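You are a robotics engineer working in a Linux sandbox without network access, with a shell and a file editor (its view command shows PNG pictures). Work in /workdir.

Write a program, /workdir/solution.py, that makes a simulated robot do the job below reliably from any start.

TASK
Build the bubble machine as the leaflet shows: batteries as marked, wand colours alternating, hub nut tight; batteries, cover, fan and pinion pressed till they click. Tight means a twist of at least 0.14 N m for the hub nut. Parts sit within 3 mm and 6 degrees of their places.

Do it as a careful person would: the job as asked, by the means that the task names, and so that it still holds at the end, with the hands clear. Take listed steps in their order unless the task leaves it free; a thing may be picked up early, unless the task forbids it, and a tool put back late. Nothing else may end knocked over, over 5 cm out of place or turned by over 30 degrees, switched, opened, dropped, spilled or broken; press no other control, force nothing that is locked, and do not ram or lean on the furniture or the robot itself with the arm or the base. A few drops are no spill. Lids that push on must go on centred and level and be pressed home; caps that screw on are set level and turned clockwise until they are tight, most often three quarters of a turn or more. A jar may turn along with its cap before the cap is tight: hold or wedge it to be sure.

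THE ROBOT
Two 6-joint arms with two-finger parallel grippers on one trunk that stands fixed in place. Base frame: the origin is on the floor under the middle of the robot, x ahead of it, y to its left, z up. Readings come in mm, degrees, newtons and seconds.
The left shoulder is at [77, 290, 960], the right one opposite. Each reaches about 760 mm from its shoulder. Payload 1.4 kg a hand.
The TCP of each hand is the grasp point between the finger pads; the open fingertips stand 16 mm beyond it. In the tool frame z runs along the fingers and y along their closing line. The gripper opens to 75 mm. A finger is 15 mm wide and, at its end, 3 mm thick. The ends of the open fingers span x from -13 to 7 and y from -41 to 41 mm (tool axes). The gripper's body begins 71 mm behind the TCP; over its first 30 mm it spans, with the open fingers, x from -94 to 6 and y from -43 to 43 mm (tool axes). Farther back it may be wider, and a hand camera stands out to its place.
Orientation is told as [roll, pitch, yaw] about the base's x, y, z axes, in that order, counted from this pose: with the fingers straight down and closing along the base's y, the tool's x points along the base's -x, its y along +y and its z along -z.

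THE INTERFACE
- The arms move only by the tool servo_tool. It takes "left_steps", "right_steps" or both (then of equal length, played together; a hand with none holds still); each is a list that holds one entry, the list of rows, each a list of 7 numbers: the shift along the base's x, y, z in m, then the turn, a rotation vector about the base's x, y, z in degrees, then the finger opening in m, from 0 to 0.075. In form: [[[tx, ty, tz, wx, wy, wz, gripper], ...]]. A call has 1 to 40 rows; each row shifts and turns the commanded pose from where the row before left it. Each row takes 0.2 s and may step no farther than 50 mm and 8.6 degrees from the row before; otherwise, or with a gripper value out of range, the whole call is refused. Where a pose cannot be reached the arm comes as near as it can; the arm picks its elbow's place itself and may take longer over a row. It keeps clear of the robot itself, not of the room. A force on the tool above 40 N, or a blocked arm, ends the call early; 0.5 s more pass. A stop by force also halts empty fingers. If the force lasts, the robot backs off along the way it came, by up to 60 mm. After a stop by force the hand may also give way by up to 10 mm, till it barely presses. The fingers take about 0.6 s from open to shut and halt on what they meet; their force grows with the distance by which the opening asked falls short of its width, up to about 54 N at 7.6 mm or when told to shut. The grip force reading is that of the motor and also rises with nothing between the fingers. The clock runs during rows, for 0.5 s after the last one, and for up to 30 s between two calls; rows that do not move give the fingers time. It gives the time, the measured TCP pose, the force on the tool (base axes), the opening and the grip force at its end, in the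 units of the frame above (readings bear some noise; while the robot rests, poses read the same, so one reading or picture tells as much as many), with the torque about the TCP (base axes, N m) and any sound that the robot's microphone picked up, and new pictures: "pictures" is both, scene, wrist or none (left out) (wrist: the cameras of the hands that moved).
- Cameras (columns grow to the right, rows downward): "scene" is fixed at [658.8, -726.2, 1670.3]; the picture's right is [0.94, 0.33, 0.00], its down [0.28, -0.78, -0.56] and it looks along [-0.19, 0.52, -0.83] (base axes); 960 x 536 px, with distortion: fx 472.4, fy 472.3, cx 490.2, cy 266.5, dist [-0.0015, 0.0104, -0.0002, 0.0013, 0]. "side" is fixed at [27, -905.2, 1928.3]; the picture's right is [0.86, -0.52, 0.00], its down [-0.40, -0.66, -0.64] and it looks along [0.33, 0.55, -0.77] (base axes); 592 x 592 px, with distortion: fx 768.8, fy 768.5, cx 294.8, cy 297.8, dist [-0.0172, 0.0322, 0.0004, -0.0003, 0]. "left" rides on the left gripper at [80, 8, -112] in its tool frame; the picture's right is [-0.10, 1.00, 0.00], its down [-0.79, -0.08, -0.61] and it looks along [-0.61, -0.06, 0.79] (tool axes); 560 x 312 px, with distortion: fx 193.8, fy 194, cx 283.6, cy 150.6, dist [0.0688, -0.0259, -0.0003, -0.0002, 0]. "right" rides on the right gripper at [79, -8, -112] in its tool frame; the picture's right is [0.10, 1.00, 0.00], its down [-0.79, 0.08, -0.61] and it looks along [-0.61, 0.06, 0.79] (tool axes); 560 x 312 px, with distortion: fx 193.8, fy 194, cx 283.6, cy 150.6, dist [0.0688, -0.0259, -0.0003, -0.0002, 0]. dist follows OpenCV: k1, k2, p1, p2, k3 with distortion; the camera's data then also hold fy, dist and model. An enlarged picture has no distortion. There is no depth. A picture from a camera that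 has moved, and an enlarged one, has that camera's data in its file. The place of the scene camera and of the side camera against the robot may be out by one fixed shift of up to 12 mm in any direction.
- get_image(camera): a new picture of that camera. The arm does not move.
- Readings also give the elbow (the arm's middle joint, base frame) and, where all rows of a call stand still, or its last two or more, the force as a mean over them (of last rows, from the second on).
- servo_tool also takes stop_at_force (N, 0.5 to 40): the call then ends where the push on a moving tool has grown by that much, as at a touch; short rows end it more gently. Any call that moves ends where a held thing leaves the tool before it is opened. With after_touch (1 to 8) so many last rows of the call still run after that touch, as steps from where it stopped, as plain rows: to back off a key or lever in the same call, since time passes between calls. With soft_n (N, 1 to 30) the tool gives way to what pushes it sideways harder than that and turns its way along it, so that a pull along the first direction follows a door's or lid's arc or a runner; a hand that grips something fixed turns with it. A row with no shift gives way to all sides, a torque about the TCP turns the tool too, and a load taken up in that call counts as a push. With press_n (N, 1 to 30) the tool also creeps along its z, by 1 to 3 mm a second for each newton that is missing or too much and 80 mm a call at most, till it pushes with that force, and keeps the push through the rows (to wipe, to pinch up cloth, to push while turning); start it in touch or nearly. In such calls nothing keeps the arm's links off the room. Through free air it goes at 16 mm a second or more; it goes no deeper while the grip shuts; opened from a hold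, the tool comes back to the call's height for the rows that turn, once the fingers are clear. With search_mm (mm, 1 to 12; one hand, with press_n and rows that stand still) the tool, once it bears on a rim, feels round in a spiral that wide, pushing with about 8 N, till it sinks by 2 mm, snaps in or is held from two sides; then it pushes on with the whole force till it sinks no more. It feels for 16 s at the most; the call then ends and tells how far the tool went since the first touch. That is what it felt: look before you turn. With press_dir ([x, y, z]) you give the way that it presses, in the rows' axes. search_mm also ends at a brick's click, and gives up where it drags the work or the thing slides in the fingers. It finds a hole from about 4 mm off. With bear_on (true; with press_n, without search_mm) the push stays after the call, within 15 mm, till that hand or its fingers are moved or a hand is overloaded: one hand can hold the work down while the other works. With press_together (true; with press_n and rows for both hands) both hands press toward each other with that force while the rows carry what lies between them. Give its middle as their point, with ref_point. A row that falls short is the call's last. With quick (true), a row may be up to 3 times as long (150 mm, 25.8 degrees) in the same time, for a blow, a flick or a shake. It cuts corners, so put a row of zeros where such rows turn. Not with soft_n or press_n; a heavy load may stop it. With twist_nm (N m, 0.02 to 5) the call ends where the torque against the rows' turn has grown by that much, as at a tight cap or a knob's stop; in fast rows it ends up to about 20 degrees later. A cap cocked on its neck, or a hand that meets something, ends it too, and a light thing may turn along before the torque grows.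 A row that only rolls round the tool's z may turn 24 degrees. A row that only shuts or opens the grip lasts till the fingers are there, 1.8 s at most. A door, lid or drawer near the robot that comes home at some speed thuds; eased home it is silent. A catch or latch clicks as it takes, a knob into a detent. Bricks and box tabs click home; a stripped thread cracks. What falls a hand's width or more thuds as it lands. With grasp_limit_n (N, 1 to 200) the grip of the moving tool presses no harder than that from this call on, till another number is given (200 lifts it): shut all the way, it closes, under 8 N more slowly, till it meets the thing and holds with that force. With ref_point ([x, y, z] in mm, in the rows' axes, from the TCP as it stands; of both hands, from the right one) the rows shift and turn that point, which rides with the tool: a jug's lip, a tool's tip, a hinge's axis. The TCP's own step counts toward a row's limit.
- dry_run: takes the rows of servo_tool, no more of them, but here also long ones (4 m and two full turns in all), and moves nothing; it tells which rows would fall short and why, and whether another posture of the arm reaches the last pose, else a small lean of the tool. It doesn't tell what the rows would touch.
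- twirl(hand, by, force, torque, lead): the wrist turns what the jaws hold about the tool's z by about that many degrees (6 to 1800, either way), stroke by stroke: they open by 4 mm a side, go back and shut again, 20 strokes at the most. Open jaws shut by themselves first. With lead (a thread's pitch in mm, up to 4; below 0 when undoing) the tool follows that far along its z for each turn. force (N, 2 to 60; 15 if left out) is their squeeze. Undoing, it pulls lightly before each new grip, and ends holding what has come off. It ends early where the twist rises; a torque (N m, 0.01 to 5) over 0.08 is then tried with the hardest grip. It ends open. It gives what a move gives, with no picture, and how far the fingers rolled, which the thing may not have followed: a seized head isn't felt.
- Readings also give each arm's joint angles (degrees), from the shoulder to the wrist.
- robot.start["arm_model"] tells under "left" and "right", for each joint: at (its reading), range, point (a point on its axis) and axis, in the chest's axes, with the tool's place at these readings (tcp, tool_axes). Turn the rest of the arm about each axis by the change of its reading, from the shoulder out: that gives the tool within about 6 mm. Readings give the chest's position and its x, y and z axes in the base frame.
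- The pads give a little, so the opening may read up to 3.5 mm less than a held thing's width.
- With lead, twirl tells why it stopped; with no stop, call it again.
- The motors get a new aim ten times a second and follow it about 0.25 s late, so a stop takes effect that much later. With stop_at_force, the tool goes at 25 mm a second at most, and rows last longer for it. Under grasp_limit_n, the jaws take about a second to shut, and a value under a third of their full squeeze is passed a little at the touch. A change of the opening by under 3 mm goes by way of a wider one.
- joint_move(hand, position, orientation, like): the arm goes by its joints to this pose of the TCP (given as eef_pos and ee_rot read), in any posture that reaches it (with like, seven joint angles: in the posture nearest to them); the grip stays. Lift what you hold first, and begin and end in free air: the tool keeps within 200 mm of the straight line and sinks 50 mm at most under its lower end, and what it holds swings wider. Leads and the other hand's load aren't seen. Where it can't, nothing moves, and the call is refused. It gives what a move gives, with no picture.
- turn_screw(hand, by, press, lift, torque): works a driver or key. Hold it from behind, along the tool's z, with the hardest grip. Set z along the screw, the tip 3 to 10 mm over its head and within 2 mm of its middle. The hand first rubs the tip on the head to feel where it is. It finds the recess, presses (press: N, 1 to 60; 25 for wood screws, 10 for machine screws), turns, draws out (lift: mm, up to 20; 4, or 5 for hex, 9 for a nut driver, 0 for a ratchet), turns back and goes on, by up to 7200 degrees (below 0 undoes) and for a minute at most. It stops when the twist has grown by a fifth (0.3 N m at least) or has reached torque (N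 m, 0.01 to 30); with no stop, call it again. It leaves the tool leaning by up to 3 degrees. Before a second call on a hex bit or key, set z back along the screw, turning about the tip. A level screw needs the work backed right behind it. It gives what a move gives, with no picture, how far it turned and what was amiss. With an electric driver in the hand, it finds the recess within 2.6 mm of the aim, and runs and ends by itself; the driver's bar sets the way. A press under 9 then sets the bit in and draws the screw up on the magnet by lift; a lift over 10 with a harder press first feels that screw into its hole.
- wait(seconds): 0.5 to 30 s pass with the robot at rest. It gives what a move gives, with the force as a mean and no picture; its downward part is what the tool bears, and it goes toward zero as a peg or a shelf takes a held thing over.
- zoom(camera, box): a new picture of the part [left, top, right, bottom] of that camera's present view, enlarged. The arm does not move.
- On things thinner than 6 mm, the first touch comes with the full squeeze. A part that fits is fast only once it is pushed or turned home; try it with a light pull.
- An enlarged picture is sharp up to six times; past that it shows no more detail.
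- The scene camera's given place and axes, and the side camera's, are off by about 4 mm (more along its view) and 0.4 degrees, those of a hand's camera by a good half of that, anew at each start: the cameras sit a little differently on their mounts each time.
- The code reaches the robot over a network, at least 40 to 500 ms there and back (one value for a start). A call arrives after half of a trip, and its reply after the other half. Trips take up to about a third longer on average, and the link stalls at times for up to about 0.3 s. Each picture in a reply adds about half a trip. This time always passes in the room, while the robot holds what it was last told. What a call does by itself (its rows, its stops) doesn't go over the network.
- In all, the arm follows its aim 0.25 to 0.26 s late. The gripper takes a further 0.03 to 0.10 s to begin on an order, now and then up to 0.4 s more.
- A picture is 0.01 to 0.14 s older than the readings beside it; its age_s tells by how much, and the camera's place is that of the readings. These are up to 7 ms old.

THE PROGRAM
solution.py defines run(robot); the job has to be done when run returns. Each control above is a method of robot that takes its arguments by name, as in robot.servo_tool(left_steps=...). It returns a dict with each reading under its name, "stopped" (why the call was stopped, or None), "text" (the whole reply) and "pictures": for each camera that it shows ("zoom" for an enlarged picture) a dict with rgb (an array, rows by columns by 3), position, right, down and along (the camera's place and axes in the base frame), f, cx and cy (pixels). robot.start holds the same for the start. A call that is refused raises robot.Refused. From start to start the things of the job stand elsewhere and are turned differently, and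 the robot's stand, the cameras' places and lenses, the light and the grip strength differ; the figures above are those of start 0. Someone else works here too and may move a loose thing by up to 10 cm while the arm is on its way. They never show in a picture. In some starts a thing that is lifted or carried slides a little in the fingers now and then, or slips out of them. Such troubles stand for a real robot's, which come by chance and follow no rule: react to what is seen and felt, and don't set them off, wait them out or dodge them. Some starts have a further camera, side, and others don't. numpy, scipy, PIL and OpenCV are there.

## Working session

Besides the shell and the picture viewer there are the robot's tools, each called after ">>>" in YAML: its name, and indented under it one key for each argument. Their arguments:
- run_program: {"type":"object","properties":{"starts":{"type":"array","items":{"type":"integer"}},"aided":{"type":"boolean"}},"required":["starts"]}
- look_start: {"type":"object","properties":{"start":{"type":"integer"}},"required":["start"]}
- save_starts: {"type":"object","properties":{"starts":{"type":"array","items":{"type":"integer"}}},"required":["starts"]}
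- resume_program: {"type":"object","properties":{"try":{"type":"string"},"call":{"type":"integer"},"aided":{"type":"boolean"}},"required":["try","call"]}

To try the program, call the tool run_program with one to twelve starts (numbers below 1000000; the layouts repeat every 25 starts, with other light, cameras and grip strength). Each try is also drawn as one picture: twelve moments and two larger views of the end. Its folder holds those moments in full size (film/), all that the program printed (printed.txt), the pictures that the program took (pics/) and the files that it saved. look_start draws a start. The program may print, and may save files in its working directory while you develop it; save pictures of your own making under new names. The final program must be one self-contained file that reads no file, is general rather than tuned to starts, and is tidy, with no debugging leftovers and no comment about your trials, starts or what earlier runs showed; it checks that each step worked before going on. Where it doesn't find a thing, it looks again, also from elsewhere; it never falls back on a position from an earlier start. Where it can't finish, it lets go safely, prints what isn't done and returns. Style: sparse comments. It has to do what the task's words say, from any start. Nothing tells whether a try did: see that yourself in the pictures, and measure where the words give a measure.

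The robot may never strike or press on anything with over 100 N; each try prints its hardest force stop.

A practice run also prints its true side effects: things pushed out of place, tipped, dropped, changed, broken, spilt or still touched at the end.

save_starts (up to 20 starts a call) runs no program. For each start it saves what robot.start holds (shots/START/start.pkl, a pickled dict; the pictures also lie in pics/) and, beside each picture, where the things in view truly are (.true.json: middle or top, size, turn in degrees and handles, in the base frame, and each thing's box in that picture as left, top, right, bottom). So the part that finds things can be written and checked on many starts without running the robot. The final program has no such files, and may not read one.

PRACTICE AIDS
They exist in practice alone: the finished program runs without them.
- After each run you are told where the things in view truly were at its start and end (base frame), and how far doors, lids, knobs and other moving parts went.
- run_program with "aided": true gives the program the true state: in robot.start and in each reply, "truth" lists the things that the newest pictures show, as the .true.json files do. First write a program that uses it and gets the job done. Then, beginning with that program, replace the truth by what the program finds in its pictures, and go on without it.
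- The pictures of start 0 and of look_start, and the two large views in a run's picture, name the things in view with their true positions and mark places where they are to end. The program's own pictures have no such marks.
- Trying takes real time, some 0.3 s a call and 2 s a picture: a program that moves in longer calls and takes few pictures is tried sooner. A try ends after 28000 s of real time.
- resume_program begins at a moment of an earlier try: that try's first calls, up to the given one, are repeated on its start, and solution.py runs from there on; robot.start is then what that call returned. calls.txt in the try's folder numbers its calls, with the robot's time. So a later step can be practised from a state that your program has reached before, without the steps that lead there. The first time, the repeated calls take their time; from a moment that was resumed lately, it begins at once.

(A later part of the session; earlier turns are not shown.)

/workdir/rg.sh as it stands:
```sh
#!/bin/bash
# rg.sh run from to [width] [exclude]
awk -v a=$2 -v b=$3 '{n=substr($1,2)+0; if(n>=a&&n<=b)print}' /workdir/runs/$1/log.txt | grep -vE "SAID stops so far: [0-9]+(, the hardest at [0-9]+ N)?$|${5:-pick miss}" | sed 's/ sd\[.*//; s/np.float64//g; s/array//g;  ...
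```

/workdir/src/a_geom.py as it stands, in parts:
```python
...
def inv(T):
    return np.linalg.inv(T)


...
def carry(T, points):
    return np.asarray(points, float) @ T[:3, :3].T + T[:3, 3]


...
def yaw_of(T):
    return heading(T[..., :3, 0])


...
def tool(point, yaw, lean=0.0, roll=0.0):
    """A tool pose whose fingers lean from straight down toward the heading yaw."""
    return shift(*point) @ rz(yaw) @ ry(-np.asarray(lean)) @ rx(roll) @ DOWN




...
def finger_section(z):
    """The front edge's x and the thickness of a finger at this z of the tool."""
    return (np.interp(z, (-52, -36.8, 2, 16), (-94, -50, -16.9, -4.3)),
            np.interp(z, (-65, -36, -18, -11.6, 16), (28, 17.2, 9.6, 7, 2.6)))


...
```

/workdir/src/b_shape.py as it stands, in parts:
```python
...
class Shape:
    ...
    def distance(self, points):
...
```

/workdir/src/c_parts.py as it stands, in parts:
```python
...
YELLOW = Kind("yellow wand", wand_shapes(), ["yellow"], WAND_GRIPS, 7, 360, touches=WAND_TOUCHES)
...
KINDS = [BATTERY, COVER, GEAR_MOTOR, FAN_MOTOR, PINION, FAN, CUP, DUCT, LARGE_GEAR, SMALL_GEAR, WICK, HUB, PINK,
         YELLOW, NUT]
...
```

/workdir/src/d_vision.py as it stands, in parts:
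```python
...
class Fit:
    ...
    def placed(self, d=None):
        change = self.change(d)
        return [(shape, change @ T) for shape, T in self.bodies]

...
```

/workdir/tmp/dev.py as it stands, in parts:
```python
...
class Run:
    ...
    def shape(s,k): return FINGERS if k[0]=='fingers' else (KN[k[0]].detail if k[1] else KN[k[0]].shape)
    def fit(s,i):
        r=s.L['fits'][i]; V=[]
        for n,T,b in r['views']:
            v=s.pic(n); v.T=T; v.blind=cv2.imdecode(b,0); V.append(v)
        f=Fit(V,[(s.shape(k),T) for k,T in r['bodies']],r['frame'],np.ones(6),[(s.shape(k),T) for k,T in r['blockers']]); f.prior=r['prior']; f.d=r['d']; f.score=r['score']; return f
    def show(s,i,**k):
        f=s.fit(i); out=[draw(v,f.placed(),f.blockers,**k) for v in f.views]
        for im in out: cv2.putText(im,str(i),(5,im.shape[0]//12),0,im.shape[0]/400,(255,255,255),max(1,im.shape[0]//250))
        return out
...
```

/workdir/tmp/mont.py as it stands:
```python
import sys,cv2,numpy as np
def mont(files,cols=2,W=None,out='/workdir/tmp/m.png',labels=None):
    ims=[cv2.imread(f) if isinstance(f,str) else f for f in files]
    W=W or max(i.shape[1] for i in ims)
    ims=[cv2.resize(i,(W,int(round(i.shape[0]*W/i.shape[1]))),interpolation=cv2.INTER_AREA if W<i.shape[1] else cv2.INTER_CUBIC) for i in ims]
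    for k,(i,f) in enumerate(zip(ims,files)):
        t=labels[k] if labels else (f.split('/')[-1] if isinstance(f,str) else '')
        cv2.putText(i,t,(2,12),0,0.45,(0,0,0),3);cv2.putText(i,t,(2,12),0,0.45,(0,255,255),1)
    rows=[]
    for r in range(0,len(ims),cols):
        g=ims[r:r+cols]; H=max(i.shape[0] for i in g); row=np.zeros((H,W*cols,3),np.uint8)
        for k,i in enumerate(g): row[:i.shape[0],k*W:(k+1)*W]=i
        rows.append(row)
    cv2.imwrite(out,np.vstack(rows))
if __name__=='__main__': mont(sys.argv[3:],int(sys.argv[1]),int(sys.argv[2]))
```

```bash
cd /workdir && sed -n 270,530p src/i_build.py
```

```text
        """Looks, if need be from further sides, whether a part sits in its place; if so it joins the machine."""
        kind, stray = thing.kind, None
        for side in sides:
            if side is not None:
                yaw = heading(thing.middle - SHOULDER[arm.hand]) + side * np.sign(SHOULDER[arm.hand][1])
                self.travel(arm, arm.facing(thing.middle, yaw, 18, 200), opening=75.0)
                watcher = self.watch(arm, thing)
            try:
                views = self.sight(arm, carry(thing.T, kind.points), watcher, 1 if side is None else 3)
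            except Setback:
                continue
            seat = kind.nearest(thing.parent.T @ place, thing.T)
            level, free = (Fit(views, [(kind.detail, seat)], seat, sigma, [each.body for each in self.fitted])
                           for sigma in ([1, 1, 0, 0, 0, 3 + max(kind.phases)], [4, 4, 4, 6, 6, 20]))
            level.best_of(spins(kind.phases), (1.5, *FINE))
            free.best_of([level.d + (0, 0, z, 0, 0, 0) for z in (0, 4, 8)], (2.5, 1.5, *FINE))
            log("free", free)  #D
            log("RESULT", level, kind.name, level.d + free.d * (0, 0, 1, 1, 1, 0))  #D
            best = level if level.score > 0.75 * free.score else free
            placed = best.score > 0.25 and norm(best.d[:3]) < 2.5 * leeway and norm(best.d[3:5]) < 4.5 * leeway
            if placed and (self.clicked or not kind.clicks):
                thing.T = seat @ rz(level.d[5] * (len(kind.phases) > 1))
                self.fitted.append(thing)
                return True
            if free.score > 0.35:
                stray = Thing(kind, free.placed()[0][1])
        if stray:
            self.loose.append(stray)
        return False

    def put_down(self, arm, poses):
        kind = arm.load.kind
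        goal = best_pose(arm, poses, self.things)
        self.travel(arm, shift(z=25) @ goal @ inv(arm.load.T), land=False)
        self.locate(arm, [arm.look()], self.around(arm.held(), 200), 4)
        self.gauge_load(arm, [arm.look(carry(arm.held().T, kind.points), 12)], 2)
        arm.go(shift(z=8) @ goal @ inv(arm.load.T))
        self.lower(arm, goal)
        thing = self.release(arm, arm.held())
        thing.T = shift(*(pos(thing.T) - pos(goal))[:2]) @ goal
        self.loose.append(thing)

    def lay_aside(self, arm):
        """Puts the held part on the table, upright or else as it sits in the fingers."""
        kind = arm.load.kind
        try:
            self.put_down(arm, resting_poses(arm.held(), self.things, self.area))
        except Setback:
            if not arm.load:
                raise
            poses = [tool((*place, 0), heading(place - SHOULDER[arm.hand][:2]), lean) @ arm.load.T
                     for place in free_places(self.area, self.things, kind.radius) for lean in (0, 15, 30)]
            self.put_down(arm, [shift(z=TABLE + 3 - carry(T, kind.points)[:, 2].min()) @ T for T in poses])
            self.loose.pop()

    def stroke(self, arm, nut, hold):
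        """The headings, clockwise, through which an arm can turn the nut in this hold."""
        lean = heading((nut.T @ hold)[:3, 1]) - 90
        yaws = heading(nut.middle - SHOULDER[arm.hand]) - lean + np.arange(80, -81, -4)
        tools = nut.T @ rz(yaws) @ hold
        bends = arm.solve(tools)[:, 2] - KINK
        good = (arm.spare(tools) > 6) & (bends > np.clip(np.median(bends), 22, 32))
        runs = np.split(np.arange(len(yaws)), np.flatnonzero(np.diff(good)) + 1)
        return yaws[max(runs, key=lambda run: good[run].sum())] if good.any() else yaws[:0]

    def tighten(self, arm, nut):
        """Turns the gripped nut clockwise through one stroke; tells whether it became tight."""
        hold = inv(nut.T) @ arm.pose()
        point, yaws = pos(inv(hold)), self.stroke(arm, nut, hold)
        if len(yaws) == 0:
            raise Setback("the hand cannot turn it")
        end = nut.T @ rz(yaws[-1])

        def left():
            return wrap(yaw_of(arm.pose() @ inv(hold)) - yaw_of(end) - 90) + 90

        for _ in range(12):
            if left() > 4:
                try:
                    path = [arm.solve(end @ rz(yaw) @ hold) for yaw in np.linspace(left(), 0, int(left() / 4) + 2)[1:]]
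                    arm.push(point, 6, path, 50, twist_nm=0.15)
                except Setback as why:
                    if "torque" not in str(why):
                        raise
            yaw, twists = left(), [0.0]
            for step in range(1, 14):
                arm.push(point, 9, [arm.solve(end @ rz(yaw - 1 - step) @ hold)], 60)
                twists.append(arm.moment[2] - np.cross(arm.pose()[:3, :3] @ point / 1000, arm.force)[2])
                log("creep", None, float(yaw), step, twists[-1], arm.width)  #D
                if min(twists[-2:]) > TIGHT + 0.09:
                    return True
                if step > 1 and max(twists[-2:]) < 0.1:
                    break
            if yaw < 15:
                break
        return False

    def centre_on(self, arm, nut, doubt):
        if self.locate(arm, [arm.look(carry(nut.T, NUT.points), 12)], [nut], doubt).score < 0.25:
            raise Setback("it is not where it was")

    def screw(self, place):
        """Runs the nut down its thread, stroke by stroke, till it is tight at the thread's end."""
        nut = self.fitted[-1]
        arm, grip = max(itertools.product(self.arms, NUT.grips), key=lambda way: len(self.stroke(way[0], nut, way[1].tool))
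                        - 9 * way[1].cost - 6 * abs(way[1].tool[2, 0] + 0.3))
        if len(self.stroke(arm, nut, grip.tool)) < 5:
            raise Impasse("no hand can turn it")
        hold = rz(self.stroke(arm, nut, grip.tool)[0]) @ grip.tool
        self.park(self.other(arm))
        self.travel(arm, shift(z=28) @ nut.T @ hold, opening=grip.width + 12)
        self.follow_base(arm)
        self.centre_on(arm, nut, 4)
        arm.go(shift(z=3) @ nut.T @ hold, pace=6, rest=1)
        for _ in range(60):
            self.centre_on(arm, nut, 2)
            for k in range(5):
                arm.go(nut.T @ hold, rest=1)
                if norm(carry(nut.T @ hold, PAD) - carry(arm.pose(), PAD)) < 1 + 0.2 * k:
                    break
            arm.grip(0, grasp_limit_n=40)
            log("STROKE", None, arm.width, len(self.stroke(arm, nut, grip.tool)))  #D
            if abs(arm.width - grip.width + 1) > 4:
                raise Setback("the grip missed")
            self.centre_on(arm, nut, 1)
            tight = self.tighten(arm, nut)
            arm.relax()
            if tight:
                break
            arm.grip(grip.width + 12)
            back = wrap(heading((nut.T @ hold)[:3, 1]) - heading(arm.pose()[:3, 1]) - 90) + 90
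            arm.follow(arm.glide([arm.solve(nut.T @ shift(z=2) @ rz(-yaw) @ hold) for yaw in np.linspace(back, 0, 24)]), rest=2)
        else:
            raise Impasse("it does not get tight")
        self.release(arm, nut)
        self.fitted.remove(nut)
        try:
            return self.confirm(arm, None, nut, place @ shift(z=-THREAD_LENGTH), (0, 30))
        finally:
            self.fitted = [each for each in self.fitted if each is not nut] + [nut]

    def recover(self):
        """Sets down what a hand still holds and frees the fingers."""
        for arm in self.arms:
            if arm.load:
                self.lay_aside(arm)
            if arm.opening == 0:
                arm.relax()
                arm.grip(arm.width + 8)

    def hemmed_in(self):
        """The parts that will be out of reach by their turn, since the growing machine stands in the way."""
        machine, rest, found = self.fitted[:1], list(self.loose), []
        for kind, parent, place in STEPS:
            seat = next(each.T for each in machine if each.kind is parent) @ place
            moves, thing = self.choose(rest, kind, seat, machine)
            if thing:
                rest.remove(thing)
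                x, y, _ = carry(inv(machine[0].T), thing.middle)
                if x > 60 and -170 < y < 240 and (not moves or moves[0].stretched or moves[0].cost > 20):
                    found.append(thing)
            machine.append(Thing(kind, seat))
        return found

    def choose(self, loose, kind, seat, machine):
        """Of the loose things of a kind, the one that is easiest to bring to a seat, and the moves for it."""
        plans = [(plan(thing, seat, self.arms, machine + [each for each in loose if each is not thing], self.area), thing)
                 for thing in loose if thing.kind is kind]
        return min(plans, key=lambda each: each[0][-1].cost if each[0] else np.inf, default=([], None))

    def find(self, kind):
        self.seek(kind, self.hint)
        if all(each.kind is not kind for each in self.loose):
            raise Impasse("it is not to be found")

    def fetch(self, kind):
        """Brings the farthest part of a kind round to the front; tells whether it is there."""
        self.find(kind)
        thing = max((each for each in self.loose if each.kind is kind), key=lambda each: each.middle[0])
        self.hint = thing.middle
        moves = plan_fetch(thing, self.arms, self.besides(thing), self.area)
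        log("FETCH", None, kind.name, moves and moves[0].cost)  #D
        if self.drag(thing, moves):
            return False
        self.put_down(moves[0].arm, [self.pick(thing, moves[0])])
        return True

    def fit_part(self, kind, parent_kind, place):
        """Makes the next move with a part; tells whether the part is in its place after it."""
        parent = next(thing for thing in self.fitted if thing.kind is parent_kind)
        part = Thing(kind, parent.T @ place, parent=parent)
        leeway = 2 if kind is NUT else 1  # a nut that has caught the thread must not be pulled off
        if self.offered and kind in self.missing():
            if self.confirm(self.nearer_arm(part.middle), None, part, place, (0, 30), leeway):
                return True
        self.find(kind)
        moves, thing = self.choose(self.loose, kind, parent.T @ place, self.fitted)
        log("PLAN", None, kind.name, [(m.arm.hand, m.grip.width, round(m.cost, 1), m.arm.solve(m.take).round(), m.arm.solve(m.give).round()) for m in moves])  #D
        self.hint, self.offered, self.clicked = thing.middle, False, False
        if self.drag(thing, moves):
            return False
        arm, goal = moves[0].arm, self.pick(thing, moves[0])
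        if len(moves) > 1:
            self.put_down(arm, [goal])
            return False
        watcher = self.insert(arm, parent, inv(parent.T) @ kind.nearest(parent.T @ place, goal))
        part.T = self.release(arm, arm.held()).T
        if not self.confirm(arm, watcher, part, place, (None, 0, 30), leeway):
            raise Setback("it does not sit right")
        return True

    def persist(self, action, *details):
        """Repeats an action till it is done, clearing up after each setback."""
        self.hint, self.offered, trouble = None, False, None
        for _ in range(14):
            try:
                if trouble:
                    self.recover()
                    self.check_base()
                trouble = None
                if action(*details):
                    return
            except Setback as why:
                log("SETBACK", None, why)  #D
                trouble, self.hint = why, self.hint if why.place is None else why.place
        raise Impasse(trouble or "it could not be brought there")

    def withdraw(self):
        """Lets go of everything and takes both hands clear."""
        for arm in self.arms * 2:
            with contextlib.suppress(Setback, self.robot.Refused):
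                self.recover()
                self.park(arm)


def run(robot):
    builder, job = Builder(robot), "finding the base"
    try:
        builder.persist(builder.prepare)
        for thing in builder.hemmed_in():
            checkpoint(builder)  #D
            with contextlib.suppress(Impasse):
                builder.persist(builder.fetch, thing.kind)
        for kind, parent, place in STEPS:
            checkpoint(builder)  #D
            job = "fitting the " + kind.name
            builder.persist(builder.fit_part, kind, parent, place)
        job = "tightening the hub nut"
        checkpoint(builder)  #D
        builder.persist(builder.screw, place)
        print("The bubble machine is built.")
    except (Impasse, robot.Refused) as why:
        print(f"Not done: {job} and all that follows ({why}).")
    builder.withdraw()
```

```bash
cd /workdir && cat src/f_arm.py; cat tmp/q4.py
```

```text
# ---------------------------------------------------------------- an arm

class Setback(Exception):
    """A step went wrong and may be tried again; place tells where a lost part was last."""

    def __init__(self, why, place=None):
        super().__init__(why)
        self.place = place


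class Impasse(Exception):
    """A step cannot be done."""


class Arm:
    """Drives one arm by its joints, making up for friction, and learns where its tool truly is."""

    STIFFNESS = np.array([1.5, 1.5, 1.5, 0.21, 0.21, 0.21])  # N m per degree
    PLAY = 0.14  # backlash of the first joint, either way

    def __init__(self, robot, hand, both):
        self.robot, self.hand, self.both = robot, hand, both
        self.command = self.read_pose(robot.start)
        self.q = joints(hand, self.command)
        # How far each joint's aim runs ahead of it, backward and forward.
        self.trail = np.array([[-0.25, -0.9, -0.7, -0.42, -0.33, -0.26], [0.25, 0.78, 0.45, 0.35, 0.33, 0.26]])
        self.told_mount = inv(self.command) @ View(robot.start["pictures"][hand]).T
        self.mount = self.told_mount
        self.forget()
        self.opening = 75.0
        self.load = None
        self.heard = ""
        self.adrift = False  # after a stop the commanded pose is only roughly known
        self.note(robot.start)

    def forget(self):
        """The flaws are six joint offsets, a shift of the whole arm and the wrist's sag."""
        self.flaws, self.nudge = np.zeros(10), np.eye(4)
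        self.doubt = np.diag(np.array([0.5, 0.5, 0.5, 4, 3, 4, 25, 25, 10, 0.7]) ** 2)

    def read_pose(self, reply):
        T = shift(*reply[self.hand + "_eef_pos"])
        T[:3, :3] = Rotation.from_euler("xyz", reply[self.hand + "_ee_rot"], degrees=True).as_matrix()
        return T @ DOWN

    def note(self, reply):
        self.motors = joints(self.hand, self.read_pose(reply))
        self.q = np.r_[np.clip(self.q[0], self.motors[0] - self.PLAY, self.motors[0] + self.PLAY), self.motors[1:]]
        self.heard += "".join(line for line in reply["text"].splitlines() if line.startswith("heard"))
        self.width = reply[self.hand + "_width"]
        self.force = np.array(reply.get(self.hand + "_mean force", reply[self.hand + "_ft_force"]), float)
        self.moment = np.array(reply[self.hand + "_moment"], float)

    def offsets(self, q, flaws):
        return flaws[:6] + np.multiply.outer(np.sin(np.radians(q[..., 1:4].sum(-1))), (0, 0, 0, flaws[9], 0, 0))

    def pose(self, q=None, flaws=None):
        q, flaws = self.q if q is None else q, self.flaws if flaws is None else flaws
        return self.nudge @ shift(*flaws[6:9]) @ forward(self.hand, q + self.offsets(q, flaws))

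    def solve(self, T):
        q = joints(self.hand, shift(*-self.flaws[6:9]) @ inv(self.nudge) @ T)
        return q - self.offsets(q - self.flaws[:6], self.flaws)

    def jacobian(self, q, point):
        T = self.pose(q) @ shift(*point)
        return np.array([gap(T, self.pose(q + 0.01 * e) @ shift(*point)) for e in np.eye(6)]).T / 0.01

    def learn(self, T, covariance):
        """Corrects the flaws by a measured pose of the tool."""
        self.nudge = np.eye(4)
        now = self.pose()
        slopes = np.array([gap(now, self.pose(flaws=self.flaws + 0.01 * e)) for e in np.eye(10)]).T / 0.01
        noise = covariance + np.diag([1.2, 1.2, 1.2, 0.25, 0.25, 0.2]) ** 2
        gain = self.doubt @ slopes.T @ inv(slopes @ self.doubt @ slopes.T + noise)
        self.flaws = self.flaws + gain @ gap(now, T)
        self.doubt = self.doubt - gain @ slopes @ self.doubt

    def assume(self, T):
        """Takes a measured pose for true, as long as the tool stays about here."""
        self.nudge = T @ inv(self.pose()) @ self.nudge

    def held(self):
        return Thing(self.load.kind, self.pose() @ self.load.T)

    def between_pads(self, thing):
        """Whether both finger pads would touch a thing in this pose."""
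        pads = [[(x, side * self.width / 2, z) for x in (-5, 1, 7) for z in (-4, 3, 10, 16)] for side in (-1, 1)]
        return abs(thing.kind.shape.distance(carry(inv(thing.T) @ self.pose(), pads))).min(1).max() < 2.5 or thing.kind is HUB

    def bones(self, q=None):
        """Points along the middle of the arm's links, of the hand and of its camera."""
        q = self.q if q is None else q
        shoulder = shift(*SHOULDER[self.hand] + self.flaws[6:9]) @ rz(q[0])
        elbow = shoulder @ shift(20) @ ry(q[1]) @ shift(z=UPPER)
        hand = carry(self.pose(q), [WRIST, (75, 0, -120), (-65, 0, -90), (0, 0, -20)])
        chain = np.array([pos(shoulder), pos(elbow), pos(elbow @ ry(q[2] - 90) @ shift(245, 0, 60)), *hand])
        return np.linspace(chain[:-1], chain[1:], 5, axis=1)

    def facing(self, point, yaw, lean, distance, above=0.0):
        """The tool's pose in which its camera has a point in the middle of its picture, or by a share above."""
        T = tool(point, yaw, lean)
        return shift(*point - carry(T @ self.mount, (0, -above * distance, distance))) @ T

    def off_trunk(self, T):
        """How far the fingers and the camera stay ahead of the robot's trunk."""
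        x, _, z = np.moveaxis(np.array([pos(T), pos(T @ self.told_mount)]) - self.flaws[6:9], -1, 0)
        return (x - 194 + np.interp(z, (885, 920, 1040, 1140), (0, 35, 35, 135))).min(0)

    def spare(self, T):
        """Roughly how many degrees the arm has to spare in a pose."""
        return np.minimum(slack(self.solve(T)), 2 + self.off_trunk(T) / 2)

    def within_reach(self, T):
        """The pose itself or, where the arm cannot take it, the next best at the same height."""
        for _ in range(60):
            q = self.solve(T)
            swing = rz(q[0])[:3, :3]
            if q[2] < LOWEST[2] + 3:
                T = moved(T, np.r_[-4 * swing[:, 0], 0, 0, 0])
            elif q[3] > HIGHEST[3] - 1.5:
                T = moved(T, np.r_[0, 0, 0, -1.5 * swing[:, 1]])
            elif self.off_trunk(T) < -3:
                T = shift(3) @ T
            else:
                break
        return T

    def drive(self, aims, rest=0, **options):
        """Plays these joint aims, then rows that stand still. The robot takes rows to 0.1 mm and 0.01 degrees."""
        rows = []
        for aim in aims:
            goal = forward(self.hand, np.clip(aim, LOWEST, HIGHEST))
            step = gap(self.command, goal)
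            for n in range(int(max(norm(step[:3]) / 48, norm(step[3:]) / 8.3)) + 1, 0, -1):
                step = gap(self.command, goal) / n
                rows.append(np.r_[step[:3].round(1), step[3:].round(2)])
                self.command = moved(self.command, rows[-1])
        rows = [[*(row[:3] / 1000).tolist(), *row[3:].tolist(), float(self.opening) / 1000]
                for row in rows + [np.zeros(6)] * rest]
        for first in range(0, len(rows), 40):
            reply = self.robot.servo_tool(**{self.hand + "_steps": [rows[first:first + 40]]}, **options)
            self.note(reply)
            left = "left the tool" in reply["text"]
            if reply["stopped"]:
                self.adrift = True
                for arm in self.both:
                    arm.command = arm.read_pose(reply)
            astray = "out of reach" in reply["text"] or reply[self.hand + "_joint angles"][3] < KINK + 3
            if astray:
                self.bend_elbow(reply)
            if self.load and (left or self.width < 1.5):
                place, self.load = self.held().middle, None
                raise Setback("it slipped out of the fingers", place)
            if reply["stopped"] and left:
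                done = np.argmin([abs(aim - self.motors).max() for aim in aims] or [0])
                return self.drive(aims[done:], rest, **options)
            if reply["stopped"] or aims and astray:
                raise Setback(reply["stopped"] or "the arm cannot go there")

    def bend_elbow(self, reply):
        """Sets the commanded pose anew, a little higher, after rows that fell short or stretched the elbow through."""
        bend = max(KINK + 26 - self.motors[2], 0)
        q = np.clip(self.motors + (0, -bend / 2 - 1, bend, -bend / 2, 0, 0), LOWEST, HIGHEST)
        like = list(reply[self.hand + "_joint angles"])
        like[1], like[3], like[4] = q[1:4].tolist()
        self.command = forward(self.hand, q)
        turn = Rotation.from_matrix((self.command @ DOWN)[:3, :3]).as_euler("xyz", degrees=True)
        self.note(self.robot.joint_move(hand=self.hand, position=pos(self.command).tolist(), orientation=turn.tolist(), like=like))

    def follow(self, path, push=None, rest=0, **options):
        """Moves through joint angles, each led by its friction; push gives further torques for each."""
        if any(carry(self.pose(q), PAD)[2] < TABLE - 8 for q in path):
            raise Setback("the way leads into the table")
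        aims, way, before = [], np.zeros(6), self.q
        for k, q in enumerate(path):
            q = q + (0 if push is None else push[k] / self.STIFFNESS)
            way = np.clip(way + (q - before) / 0.04, -1, 1)
            aims.append(q + self.trail.mean(0) + way * ((self.trail[1] - self.trail[0]) / 2 + self.PLAY * np.eye(6)[0]))
            before = q
        self.drive(aims, rest, **options)
        if push is None and self.adrift and len(path) > 12 and rest:
            self.adrift = False
            if norm(gap(self.pose(), self.pose(path[-1]))[:3]) > 8:
                log("NOTE adrift", None, gap(self.pose(), self.pose(path[-1])))  #D
                self.command = forward(self.hand, aims[-1] + self.q - path[-1])
        elif push is None and norm(self.force) < 2.5:
            for j in np.flatnonzero(abs(way) == 1):
                side = int(way[j] > 0)
                self.trail[side, j] += 0.25 * np.clip(aims[-1][j] - self.motors[j] - self.trail[side, j], -0.4, 0.4)

    def line(self, start, end, pace):
        step = gap(start, end)
        n = int(max(norm(step[:3]) / pace, norm(step[3:]) / 5)) + 1
        return [self.solve(self.within_reach(moved(start, step * (k + 1) / n))) for k in range(n)]

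    def glide(self, path):
        """The same way, cut into rows that start and end gently."""
        poses = [self.pose(q) for q in path]
        steps = np.array([gap(a, b) for a, b in zip(poses, poses[1:])])
        paces = [norm(steps[:, :3], axis=1) / 24, norm(steps[:, 3:], axis=1) / 5, abs(np.diff(path, axis=0))[:, :4].max(1) / 3.5]
        rows = np.r_[0, np.cumsum(np.max(paces, 0))]
        marks = rows[-1] * np.sin(np.linspace(0, np.pi / 2, int(rows[-1] + min(2 * rows[-1], 2)) + 2)[1:]) ** 2
        return list(np.array([np.interp(marks, rows, angles) for angles in np.transpose(path)]).T)

    def go(self, T, point=PAD, pace=12.0, rest=0):
        """Moves straight. The wrist sticks over small angles, so there the big joints alone place the point."""
        path = np.array(self.line(self.pose(), T, pace))
        wanted = carry(self.pose(path[-1]), point)
        goal = np.where(abs(path[-1] - self.q) < (0, 0, 0, 0.4, 0.4, 0.4), self.q, path[-1])
        goal[:3] += np.linalg.solve(self.jacobian(goal, point)[:3, :3], wanted - carry(self.pose(goal), point))
        if abs(goal - path[-1]).max() < 1:
            path += np.outer(np.arange(1, len(path) + 1) / len(path), goal - path[-1])
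        self.follow(path, rest=rest)

    def push(self, point, force, path, lead=85.0, **options):
        """Presses a point of the tool down along a path, with a force in N or by aiming at most lead mm beyond it."""
        torques = [-np.degrees(force) / 1000 * self.jacobian(q, point)[2] for q in path]
        give = self.jacobian(path[-1], np.zeros(3)) @ (torques[-1] / self.STIFFNESS)
        excess = max(1, norm(give[:3]) / lead, 6 * norm(give[3:]) / lead)
        # The robot takes an aim that runs far ahead within one call for a blocked arm.
        if norm(give[:3]) / excess > 45 + norm(pos(self.command) - pos(forward(self.hand, self.motors))):
            self.follow(path[:1], np.array(torques) / excess / 2, 2)
        self.follow(path, np.array(torques) / excess, 2, **options)

    def relax(self):
        self.drive([self.q + self.trail.mean(0)], 2)

    def grip(self, opening, **options):
        self.opening = float(np.clip(opening, 0, 75))
        self.drive([], 2, **options)

    def look(self, points=None, border=6.0):
        """A picture from the hand's camera, enlarged round these points if any."""
        if points is None:
            picture = self.robot.get_image(camera=self.hand)["pictures"][self.hand]
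        else:
            wide = View(self.robot.start["pictures"][self.hand])
            wide.T = self.pose() @ self.mount
            picture = self.robot.zoom(camera=self.hand, box=wide.box(points, border))["pictures"]["zoom"]
        view = View(picture)
        view.T, view.doubt = self.pose() @ self.mount, 2.5
        self.mask_hand(view)
        return view

    def mask_hand(self, view):
        levels = (16.5, 2, -11.6, -18, -36, -52, -71)
        for side, pair in itertools.product((-1, 1), zip(levels, levels[1:])):
            view.cover(carry(self.pose(), [(x, side * (self.width / 2 + y), z) for z in pair
                                           for x in (finger_section(z)[0], 7) for y in (0.7, finger_section(z)[1] + 0.5)]))
        view.cover(carry(self.pose(), list(itertools.product((-94, 7), (-62, 62), (-68, -110)))))

    def mask_arm(self, view):
        ball = 55 * unit(np.array(list(itertools.product((-1, 0, 1), repeat=3))))
        for bone in self.bones():
            view.cover(np.vstack([bone[0] + ball, bone[-1] + ball]))

    def find_fingers(self):
        """Measures where the camera sits on the hand, from the open fingers' outline."""
        views = [self.look(carry(self.pose(), [(0, side * 42, 16), (0, side * 42, -25)])) for side in (-1, 1)]
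        views.insert(0, self.look())
        for view in views:
            view.T, view.blind[:] = self.told_mount, 0
        fit = Fit(views, [(FINGERS, np.eye(4))], self.told_mount, [2, 2, 3, 0.2, 0.2, 0.2])
        fit.search(14, [np.array([0, 0, z, 0, 0, 0]) for z in range(-9, 10, 3)])
        if fit.score > 0.4:
            self.mount = inv(fit.change()) @ self.told_mount
        return fit.score > 0.4
from dev import *
ims=[]
for n,i in (('024_start27',360),('023_start41',367),('024_start33',344),('024_start28',404)):
    R=Run(n); f=R.fit(i); ims+=R.show(i,k=2,crop=1.1)[:1]
    v=f.views[0]; sh=colour_shares(v.rgb)
    for s,T in f.placed()[1:]:
        px=(v.project(carry(T,[(x,0,15) for x in (-3,3,18)]))+.5).astype(int)
        print(n,[(v.rgb[r,c].tolist(),max(sh,key=lambda k:sh[k][r,c]),round(float(max(s[r,c] for s in sh.values())),2)) for c,r in px if v.shows(np.array([c,r]))])
mont(ims,4,350)
```

```bash
cd /workdir/tmp && cat > q5.py <<'E'
from dev import *
R=Run('027_start68')
ims=[]
for i in (510,511,513,514,522,529):
    ims+=R.show(i,k=2,crop=2.5)[:1]
mont(ims,3,480)
for i in (514,522,529,537):
    f=R.fit(i); v=f.views[0]; T=f.placed()[0][1]
    st=R.state
    print(i, np.round(inv(T)@v.T,2)[:3].tolist())
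E
python q5.py; cat dev.py | head -70
```

```text
514 [[0.09, -0.88, -0.46, 74.31], [-1.0, -0.08, -0.05, 6.5], [0.01, 0.46, -0.89, 152.55]]
522 [[0.08, -0.84, -0.54, 87.36], [-1.0, -0.07, -0.05, 7.44], [0.01, 0.54, -0.84, 146.32]]
529 [[0.09, -0.84, -0.54, 84.63], [-1.0, -0.08, -0.05, 5.66], [-0.0, 0.54, -0.84, 146.23]]
537 [[0.09, -0.88, -0.46, 73.95], [-1.0, -0.07, -0.07, 8.04], [0.03, 0.46, -0.89, 151.56]]
import glob,json,pickle,sys,time,os
sys.path.insert(0,'/workdir/tmp')
for _f in sorted(glob.glob('/workdir/src/[a-y]_*.py')): exec(compile(open(_f).read(),_f,'exec'))
from mont import mont
np.set_printoptions(precision=2,suppress=True,linewidth=170)
def loadpic(f):
    f=f[:-4] if f.endswith('.png') else f
    c=json.load(open(f+'.json')); c['rgb']=cv2.imread(f+'.png')[:,:,::-1]; return c
def load(f): return View(loadpic(f))
def draw(view,bodies,blockers=(),k=2,crop=None,col=(0,0,255)):
    im=cv2.resize(view.rgb[:,:,::-1],None,fx=k,fy=k,interpolation=cv2.INTER_CUBIC)
    b=cv2.resize(view.blind,None,fx=k,fy=k,interpolation=cv2.INTER_NEAREST)
    cv2.drawContours(im,cv2.findContours(b,cv2.RETR_LIST,cv2.CHAIN_APPROX_NONE)[0],-1,(255,128,0),1)
    if not bodies: return im
    p,t=outline(view,bodies,blockers); u=(view.project(p)+.5)*k-.5
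    for x,y in u: cv2.circle(im,(int(x*16),int(y*16)),12,col,-1,cv2.LINE_AA,4)
    if crop and len(u):
        c=(u.min(0)+u.max(0))/2; r=int((u.max(0)-u.min(0)).max()/2*crop)+4
        im=cv2.getRectSubPix(im,(2*r,2*r),(float(c[0]),float(c[1])))
    return im
def shapefit(make,par,obs,fixed=(),its=(1.5,1.0,0.7,0.5,0.4,0.35,0.35),psig=3.0):
    """obs: list of dict(views,T,frame,sigma)"""
    names=[n for n in par if n not in fixed]; p0=dict(par)
    fits=[Fit(o['views'],[(make(par),o['T'])],o.get('frame',o['T']),o['sigma']) for o in obs]
    for f,o in zip(fits,obs): f.d=o.get('d',np.zeros(6)).copy()
    for w in its:
        S=make(par); Sp=[make({**par,n:par[n]+1e-4}) for n in names]
        H=np.eye(len(names))/psig**2; g=-np.array([par[n]-p0[n] for n in names])/psig**2
        for f,o in zip(fits,obs):
            f.bodies=[(S,o['T'])]; f.refine((w,)); T=f.placed()[0][1]; rows=[]
            for v in f.views:
                eye=carry(inv(T),pos(v.T)); p,t=S.edges(eye); P=carry(T,p)
                keep=v.shows(v.project(P))&~S.hides(p,eye)
                if keep.sum()<5: continue
                P=P[keep];px,nr=trace(v,P,t[keep]@T[:3,:3].T); sc=v.scale(P); band=np.hypot(w*sc,.7)
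                off,cl=nearest_edges(v.tensor(),px,nr,band); wt=cl*np.exp(-.5*(off/band)**2)/(6*(.09+(.15*sc)**2))
                J=[]
                for s2 in Sp:
                    p2=s2.edges(eye)[0]
                    J.append(((v.project(carry(T,p2[keep]))-px)*nr).sum(1)/1e-4 if len(p2)==len(p) else np.zeros(len(px)))
                rows.append(np.c_[f._slopes(v,P,px,nr),np.array(J).T,off,wt])
            if not rows: continue
            rows=np.vstack(rows);A=rows[:,:-2];N=A.T@(A*rows[:,-1:]);b=A.T@(rows[:,-2]*rows[:,-1]);N[:6,:6]+=f.prior;b[:6]-=f.prior@f.d
            X=N[6:,:6]@inv(N[:6,:6]);H+=N[6:,6:]-X@N[:6,6:];g+=b[6:]-X@b[:6]
        dp=np.linalg.solve(H,g)
        for n,x in zip(names,dp): par[n]+=x
    S=make(par)
    for f,o in zip(fits,obs): f.bodies=[(S,o['T'])]; f.refine((.5,.35))
    print(' '.join(f'{n}={par[n]:.2f}({s:.2f})' for n,s in zip(names,np.sqrt(np.diag(inv(H))))),'scores',np.array([f.score for f in fits]))
    return fits
if os.path.exists('/workdir/tmp/m.png'): os.remove('/workdir/tmp/m.png')
def piclist(run): return [f for f in sorted(glob.glob(run+'/pics/*.png'),key=lambda f:int(os.path.basename(f).split('_')[0])) if '/000_' not in f]
def readpose(st,h):
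    T=shift(*st[h+'_eef_pos']);T[:3,:3]=Rotation.from_euler('xyz',st[h+'_ee_rot'],degrees=True).as_matrix();return T@DOWN
def plot(series,size=(300,200),title=''):
    im=np.full((size[1],size[0],3),255,np.uint8);A=np.vstack(series);lo,hi=A.min(0),A.max(0)+1e-9
    for s,c in zip(series,[(0,0,0),(0,0,255),(255,0,0),(0,150,0),(200,0,200),(0,160,200),(150,150,0)]*3):
        u=((np.array(s)-lo)/(hi-lo)*[size[0]-10,-(size[1]-24)]+[5,size[1]-5]).astype(np.int32);cv2.polylines(im,[u],False,c,1,cv2.LINE_AA)
        for x in u: cv2.circle(im,tuple(int(k) for k in x),1,c,-1)
    cv2.putText(im,f'{title} x{lo[0]:.1f}..{hi[0]:.1f} y{lo[1]:.2f}..{hi[1]:.2f}',(2,12),0,.4,(0,0,0));return im
def truthpose(t):
    T=shift(*t['centre'][:2],t['foot_top_z'][0])@rz(t['yaw'])
    if t['name']=='battery': return shift(*t['centre'])@rz(t['yaw'])@ry(90)
    if 'bubble' in t['name']: return T@shift(-25)
    return T
def truth(n): return [(t['name'],truthpose(t)) for t in json.load(open(glob.glob(f'/workdir/shots/{n}/pics/*scene.true.json')[0]))['things']]
KN={k.name:k for k in KINDS};KN['yellow bubble wand']=YELLOW;KN['pink bubble wand']=PINK
SHAPES={n:k.shape for n,k in KN.items()}
KN['base']=BASE
def log(*a): pass
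```

View /workdir/tmp/m.png

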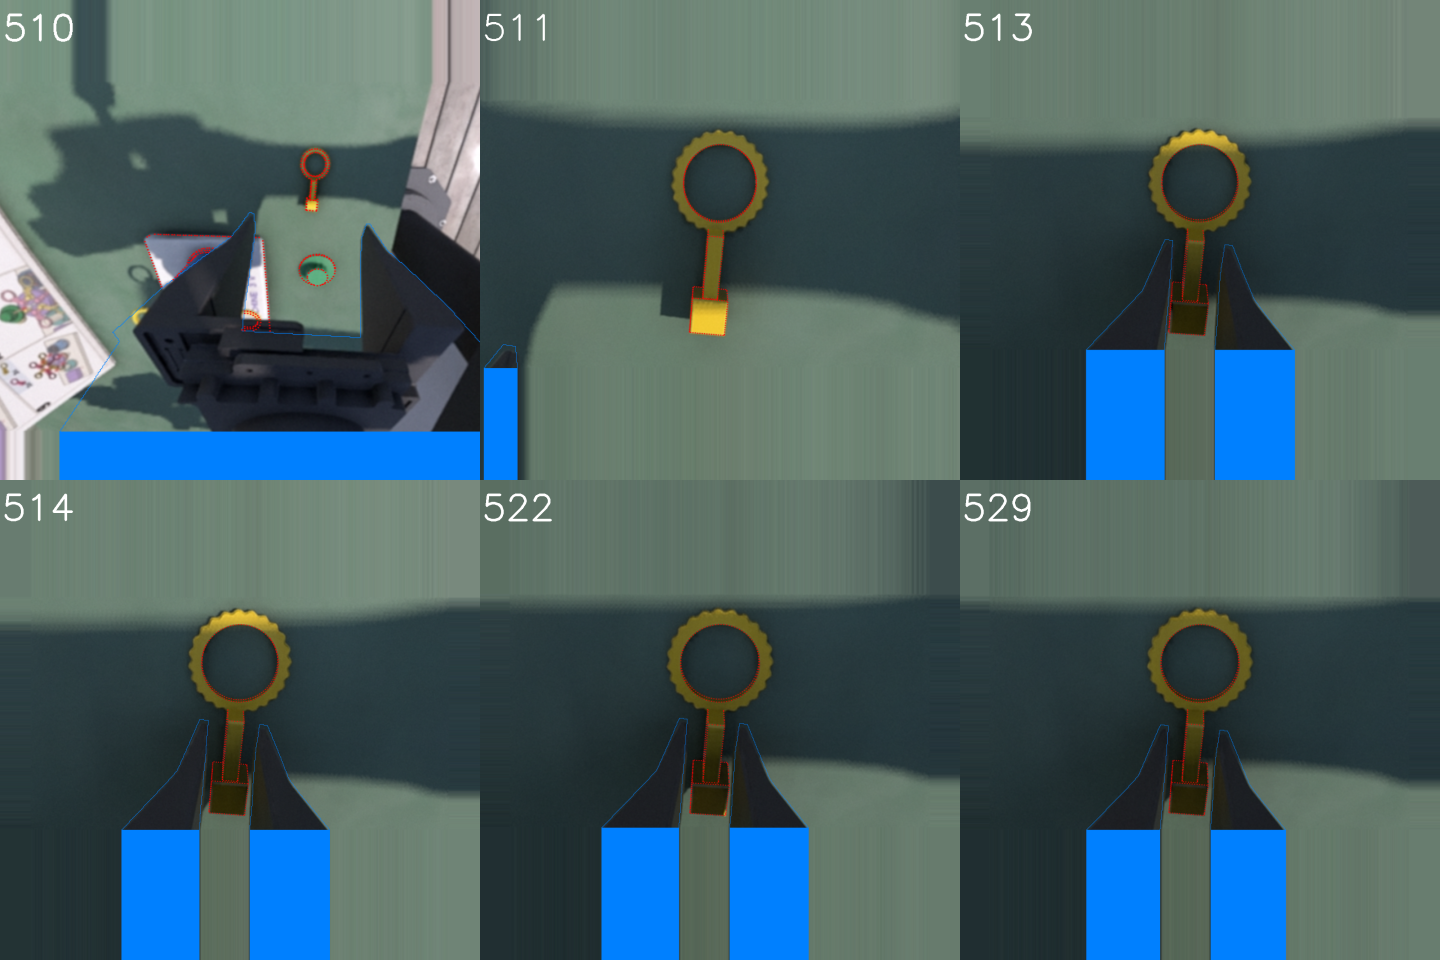

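```bash
cd /workdir && grep -h "gripped" runs/02[0-7]*/log.txt | awk '$4==5{print int($3+0.5)}' | sort | uniq -c; grep -h "gripped" runs/02[0-7]*/log.txt | head -2; grep -n "PAD\b\|^TIP\|def finger_section\|def hand_points\|HAND_MARGIN" -A0 src/a_geom.py src/b_shape.py; sed -n '/^def finger_section/,/^HAND_MARGIN/p' src/*.py; cd tmp; cat > q6.py <<'E'
from dev import *
for kind in KINDS:
    if kind is YELLOW: continue
    bad=collections.defaultdict(list)
    for g in kind.grips:
        P=np.array([(x,s*(g.width/2+1.2),z) for s in(-1,1) for z in np.arange(-30,16.1,1) for x in np.linspace(finger_section(z)[0],7,12)])
        d=kind.shape.distance(carry(g.tool,P)).min()
        if d<0.6: bad[(g.width,round(yaw_of(g.tool)),g.firm)].append((round(float(np.degrees(np.arcsin(-g.tool[2,0])))),round(float(d),1)))
    for k,v in bad.items(): print(kind.name,k,len(v),v[::3])
E
python q6.py | cut -c1-330
```

```text
[59 127s] gripped 13.10 14 [-0.28 -0.02 -0.23]
[92 181s] gripped 13.10 14 [-0.24  0.33  0.53]
src/a_geom.py:141:PAD = np.array([0.5, 0.0, 10.0])
src/a_geom.py:142:TIP = np.array([[7.0, 0.0, 16.0], [-4.3, 0.0, 16.0]])
--
src/a_geom.py:145:def finger_section(z):
--
src/a_geom.py:168:HAND_MARGIN = np.clip(1 + norm(HAND[:, :3] - PAD, axis=1) / 25, 0, 4)
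--
src/a_geom.py:171:def hand_points(opening):
def finger_section(z):
    """The front edge's x and the thickness of a finger at this z of the tool."""
    return (np.interp(z, (-52, -36.8, 2, 16), (-94, -50, -16.9, -4.3)),
            np.interp(z, (-65, -36, -18, -11.6, 16), (28, 17.2, 9.6, 7, 2.6)))


def hand_cloud():
    """Points on the shut hand, each with the side toward which it opens."""
    rows = []
    for z in 16 - 87 * np.linspace(0, 1, 20) ** 1.5:
        front, thick = finger_section(z)
        step = min(2.3 + (16 - z) / 8, 7)
        section = list(itertools.product(np.linspace(front, 7, int((7 - front) / step) + 2), (0, thick)))
        section += [(7, y) for y in np.arange(step, thick, step)]
        rows += [(x, side * y, z, side) for x, y in section for side in (-1, 1)]
    for low, high in (((-94, -48, -101), (6, 48, -71)), ((75, -20, -134), (99, 20, -108)),
                      ((-16, -12, -127), (75, 12, -117)), ((-12, -30, -250), (-10, 30, -101))):
        grid = itertools.product(*(np.linspace(a, b, (b - a) // 8 + 2) for a, b in zip(low, high)))
        rows += [(x, y, z, 0) for x, y, z in grid if x == high[0] or abs(y) == high[1] or z == high[2]]
    return np.array(rows)


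HAND = hand_cloud()
HAND_MARGIN = np.clip(1 + norm(HAND[:, :3] - PAD, axis=1) / 25, 0, 4)
wand hub (29, -90, True) 10 [(20, -4.0), (35, -4.0), (48, -4.0), (55, -4.0)]
wand hub (29, 90, True) 10 [(20, -4.0), (35, -4.0), (48, -4.0), (55, -4.0)]
pink wand (5, 180, True) 7 [(50, 0.1), (58, -0.9), (60, 0.0)]
pink wand (5, 0, True) 18 [(-35, -2.3), (-20, -2.3), (-5, -1.2), (10, 0.5), (-25, -2.2), (-10, -0.9)]
```

```bash
cd /workdir && grep -h "gripped" runs/0[12]*/log.txt | awk '{printf "%s %d\n", $5, $4+0.5}' | sort -n | uniq -c | awk '{printf "%s->%s x%s; ", $2,$3,$1}'; echo; ./rg.sh 027_start68 370 500 200 'locate|in hand|slots|wheel' | head -120
```

```text
4->3 x5; 5->0 x10; 5->11 x17; 5->4 x220; 12->11 x41; 13->12 x63; 14->13 x140; 16->15 x57; 22->21 x152; 24->22 x2; 24->23 x63; 28->27 x65; 29->0 x1; 29->28 x50; 30->0 x1; 30->28 x7; 30->29 x65; 32.40->0 x1; 32.40->31 x28; 32.40->32 x61; 44->42 x18; 44->43 x47; 48->47 x54; 53->51 x4; 53->52 x57; 54->53 x8; 54->54 x17; 65->53 x1; 65->64 x9; 65->65 x29; 
370 free #181 0.61 n525 d[0.0 -0.4 -0.1 0.1 -0.1 4.66]
370 RESULT wick holder [-0.1 -0.4 -0.1 0.1 -0.1 0.0] #182 0.59 n523 d[-0.1 -0.4 -0. 0. -0. 0.04]
370 PLAN fan duct [('right', 53, (13.5), ([53., 74., 42., 22., -3., -0.]), ([14., 32., 119., -13., -3., -1.]))]
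375 measure fan duct #185 0.70 n728 d[0.5 0.4 -0.1 0.2 0.0 0. ]
375 pick miss [2.1 3.3 -63.4] [-1.9 -3.3 0.17]
377 measure fan duct #186 0.63 n708 d[-1.5 -1.4 -0.1 -0.2 0.1 -0. ]
377 pick miss [0.6 -4.1 -29.4] [0.7 -0.3 1.4]
379 measure fan duct #187 0.58 n674 d[-0.3 -0.0 -0.4 0.0 -0.0 -0. ]
379 pick miss [-0.6 0.1 -3.7] [-1.3 -1.2 0.9]
380 pick miss [0.1 0.5 0.1] [-1. -1.1 0.4]
381 measure fan duct #188 0.57 n669 d[-0.3 0.1 0.4 0.2 -0.2 -0. ]
381 pick miss [-0.2 0.6 0.6] [-1. -1.1 0.4]
382 gripped 51.5 53 [-0.7 -1.5 0.09]
384 base #189 0.47 n637 d[1.0 -1.8 -0.6 -0.0 -0.0 -0.25]
385 slid? #190 0.50 n595 d[5.3 1.0 -2.2 0.0 6.2 -0.14]
390 aim [-3.2 2.1 42.2 -0.2 1. 0.2] [0.0 0.1 0.79]
393 lower 0 [2.3 -1.3 41.6 -0.0 -0.4 -0.4] [-2.8 0. 1.6]
394 lower 0 [4.0 -0.7 41.3 -0.0 -0.8 -0.2] [-1.4 0.2 3.2]
395 press 3 [3.1 -0.7 40.9 -0.1 -0.7 -0.2] [-0.9 -0.3 4.54]
396 press 6 [2.6 -0.9 40.3 -0.2 -0.7 -0.2] [-0.2 0.2 7.49]
397 PECK fan duct
400 slid? #199 0.44 n751 d[0.0 0.1 -0.0 0.2 -0.0 -0.21]
400 aim [0.7 -0.6 45.2 -0.4 -0.4 -0.2] [-0.2 0. -0.2]
402 lower 0 [-3.0 -0.8 41.7 -0.4 0.0 -0.0] [-1.2 -0.2 0.2]
403 lower 0 [-1.0 0.0 41.4 -0.1 -0.3 -0.1 ] [-0.6 1.4 3. ]
404 lower 0 [0.6 -0.1 41.4 -0.1 -0.8 -0.1] [-1.3 -0.1 2.7]
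405 press 3 [-0.0 0.0 40.8 0.0 -0.6 0.1 ] [-1.3 0.0 4.96]
406 press 6 [-0.6 -0.4 40.3 -0.0 -0.4 0.0] [-1.6 -0.2 7.52]
407 PECK fan duct
410 aim [1.7 0.0 48.0 -0.3 -0.3 -0.3 ] [-0.2 1.2 -1.4]
412 lower 0 [2.7 0.2 41.4 0.0 -0.5 -0.0] [0.8 -1. 2.4]
413 lower 0 [3.0 0.3 41.4 0.0 -0.7 -0.1] [-0.6 -0.5 2.5]
414 press 3 [2.3 0.5 40.5 0.0 -0.5 0.1] [-0.7 0.2 4.86]
415 press 3 [2.2 0.1 40.7 0.0 -0.5 0.0] [-0.1 -0.0 4.71]
416 press 6 [1.6 -0.1 40.3 -0.0 -0.4 0.1 ] [-0.3 0.0 6.73]
417 PECK fan duct
420 aim [-2.2 -0.4 46.0 0.3 0.0 0.0] [-0.8 -1. -1.7]
422 lower 0 [-0.5 0.2 41.4 0.4 -0.1 0.1 ] [-3.1 -0.4 2.2]
423 lower 0 [2.1 0.5 41.5 0.2 -1.0 -0.1] [0.7 0.4 2.7]
424 press 3 [1.2 0.1 40.6 0.1 -0.9 -0.1] [-0.5 -0.2 4.92]
425 press 3 [1.3 0.2 40.6 0.1 -0.9 -0.1] [-0.3 0.0 5. ]
426 press 6 [0.5 -0.1 40.4 0.0 -0.7 -0.0] [-0.4 0.6 6.92]
427 PECK fan duct
430 aim [2.7 0.6 48.3 -0.0 -0.2 -0.3] [0.1 0.6 -1.4]
432 lower 0 [-1.1 0.8 42.0 -0.1 -0.1 -0.2 ] [-2.2 -0.4 0.9]
433 lower 0 [1.3 1.5 41.7 0.0 -0.7 -0.1] [-0.6 0.6 3. ]
434 press 3 [0.2 0.8 41.2 -0.0 -0.4 -0.1] [0.3 0.4 4.76]
435 press 6 [-0.2 0.3 40.6 0.1 -0.1 0.1] [-0.9 0.1 7.7 ]
436 PECK fan duct
439 aim [1.3 0.4 46.3 0.1 -0.1 0.0] [1. 0.4 -0.7]
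441 lower 0 [0.4 -0.8 41.6 0.3 -0.3 -0.1] [0.2 -0.1 2.6]
442 lower 0 [1.7 -0.8 41.2 0.3 -0.5 -0.1] [-0.5 0.5 2.4]
443 press 3 [1.0 -0.9 40.8 -0.0 -0.5 0.1] [-0.1 -0.1 4.77]
444 press 6 [0.5 -1.2 40.3 -0.0 -0.7 0.0] [-0.3 -0.0 7.82]
445 PECK fan duct
448 aim [-1.0 -0.5 45.2 0.1 0.1 0.2 ] [0.8 -0.2 -1.1]
450 lower 0 [-3.3 -0.6 41.8 0.1 0.1 0.3 ] [-0.1 -0.3 0.7]
451 lower 0 [-1.1 -0.4 41.8 0.0 -0.6 0.1] [-0.9 0.1 1.6]
452 lower 0 [0.7 0.1 41.7 0.1 -1.0 0.1] [-0.5 -0.7 2.3]
453 press 3 [-0.1 -0.1 40.8 -0.0 -0.8 -0.0] [-0.0 0.1 4.56]
454 press 3 [-0.3 -0.1 41.0 -0.0 -0.8 -0.0] [-0.9 0.6 4.71]
455 press 6 [-0.8 -0.5 40.4 0.2 -0.5 0.2] [-0.4 0.0 7.39]
456 PECK fan duct
459 aim [-1.7 0.4 48.4 -0.1 -0.0 0.0] [-0.6 0.4 -1.9]
461 lower 0 [1.8 -0.5 41.3 -0.0 -0.3 -0.2] [-0.4 1.2 1.5]
462 lower 0 [1.8 -0.2 41.4 -0.1 -0.3 -0.1] [-0.7 -1. 2.1]
463 lower 0 [5.0 0.7 41.7 -0.0 -1.1 -0.1] [-2.7 -1.3 3.9]
464 press 3 [4.1 0.4 41.0 0.1 -0.8 0.0] [-1.5 0.2 5.46]
465 press 6 [3.2 0.1 40.4 -0.4 -0.7 -0.1] [-2.0 -0.7 7.8 ]
466 PECK fan duct
469 aim [0.7 -0.1 44.9 0.3 0.0 0.1] [-0.1 -1. -0.6]
471 lower 0 [1.2 0.9 41.4 -0.0 -0.4 -0.0] [-0.7 -0.1 2.1]
472 lower 0 [1.7 1.1 41.3 0.0 -0.6 -0.0] [-1. -1. 1.7]
473 lower 0 [3.4 1.4 41.4 0.1 -1.0 -0.0] [-0.9 -0.1 2.6]
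474 press 3 [2.6 1.2 40.8 -0.0 -0.8 0.0] [-0.1 -0.0 4.89]
475 press 6 [1.9 0.9 40.2 -0.0 -0.8 -0.0] [-0.0 -0.0 7.66]
476 PECK fan duct
479 aim [-0.4 0.5 44.7 0.0 -0.0 -0.1] [-1.2 -0.2 -1.2]
481 lower 0 [2.3 -0.3 41.5 0.2 -0.7 -0.3] [-0.8 -0.1 2.2]
482 lower 0 [2.5 -0.2 41.5 0.2 -1.0 -0.3] [-2.2 0. 3.6]
483 press 3 [1.7 -0.5 40.7 0.0 -0.9 -0.1] [-0.8 0.4 5.56]
484 press 6 [1.1 -0.7 40.2 0.0 -0.7 0.0] [-0.7 0.4 7.51]
485 PECK fan duct
486 SETBACK it does not go in
491 lower 0 [3.1 -0.1 3.9 -0.1 -0.3 -0.1] [-1.3 -0.8 1.2]
492 lower 0 [4.9 -0.4 3.8 -0.2 -1.1 -0.2] [-1.1 -0.2 2. ]
496 base #228 0.58 n1739 d[0.0 -0.1 0. -0. 0. 0.05]
496 PLAN fan duct [('right', 53, (6.9), ([-3., 41., 95., 30., 0., 4.]), ([13., 46., 80., 39., -1., -1.]))]
500 measure fan duct #231 0.70 n804 d[10.1 -3.8 -0.1 -0.1 -0.0 0. ]
500 pick miss [10.0 -5.9 -44.9 ] [-1.4 -0.3 -0.01]
```

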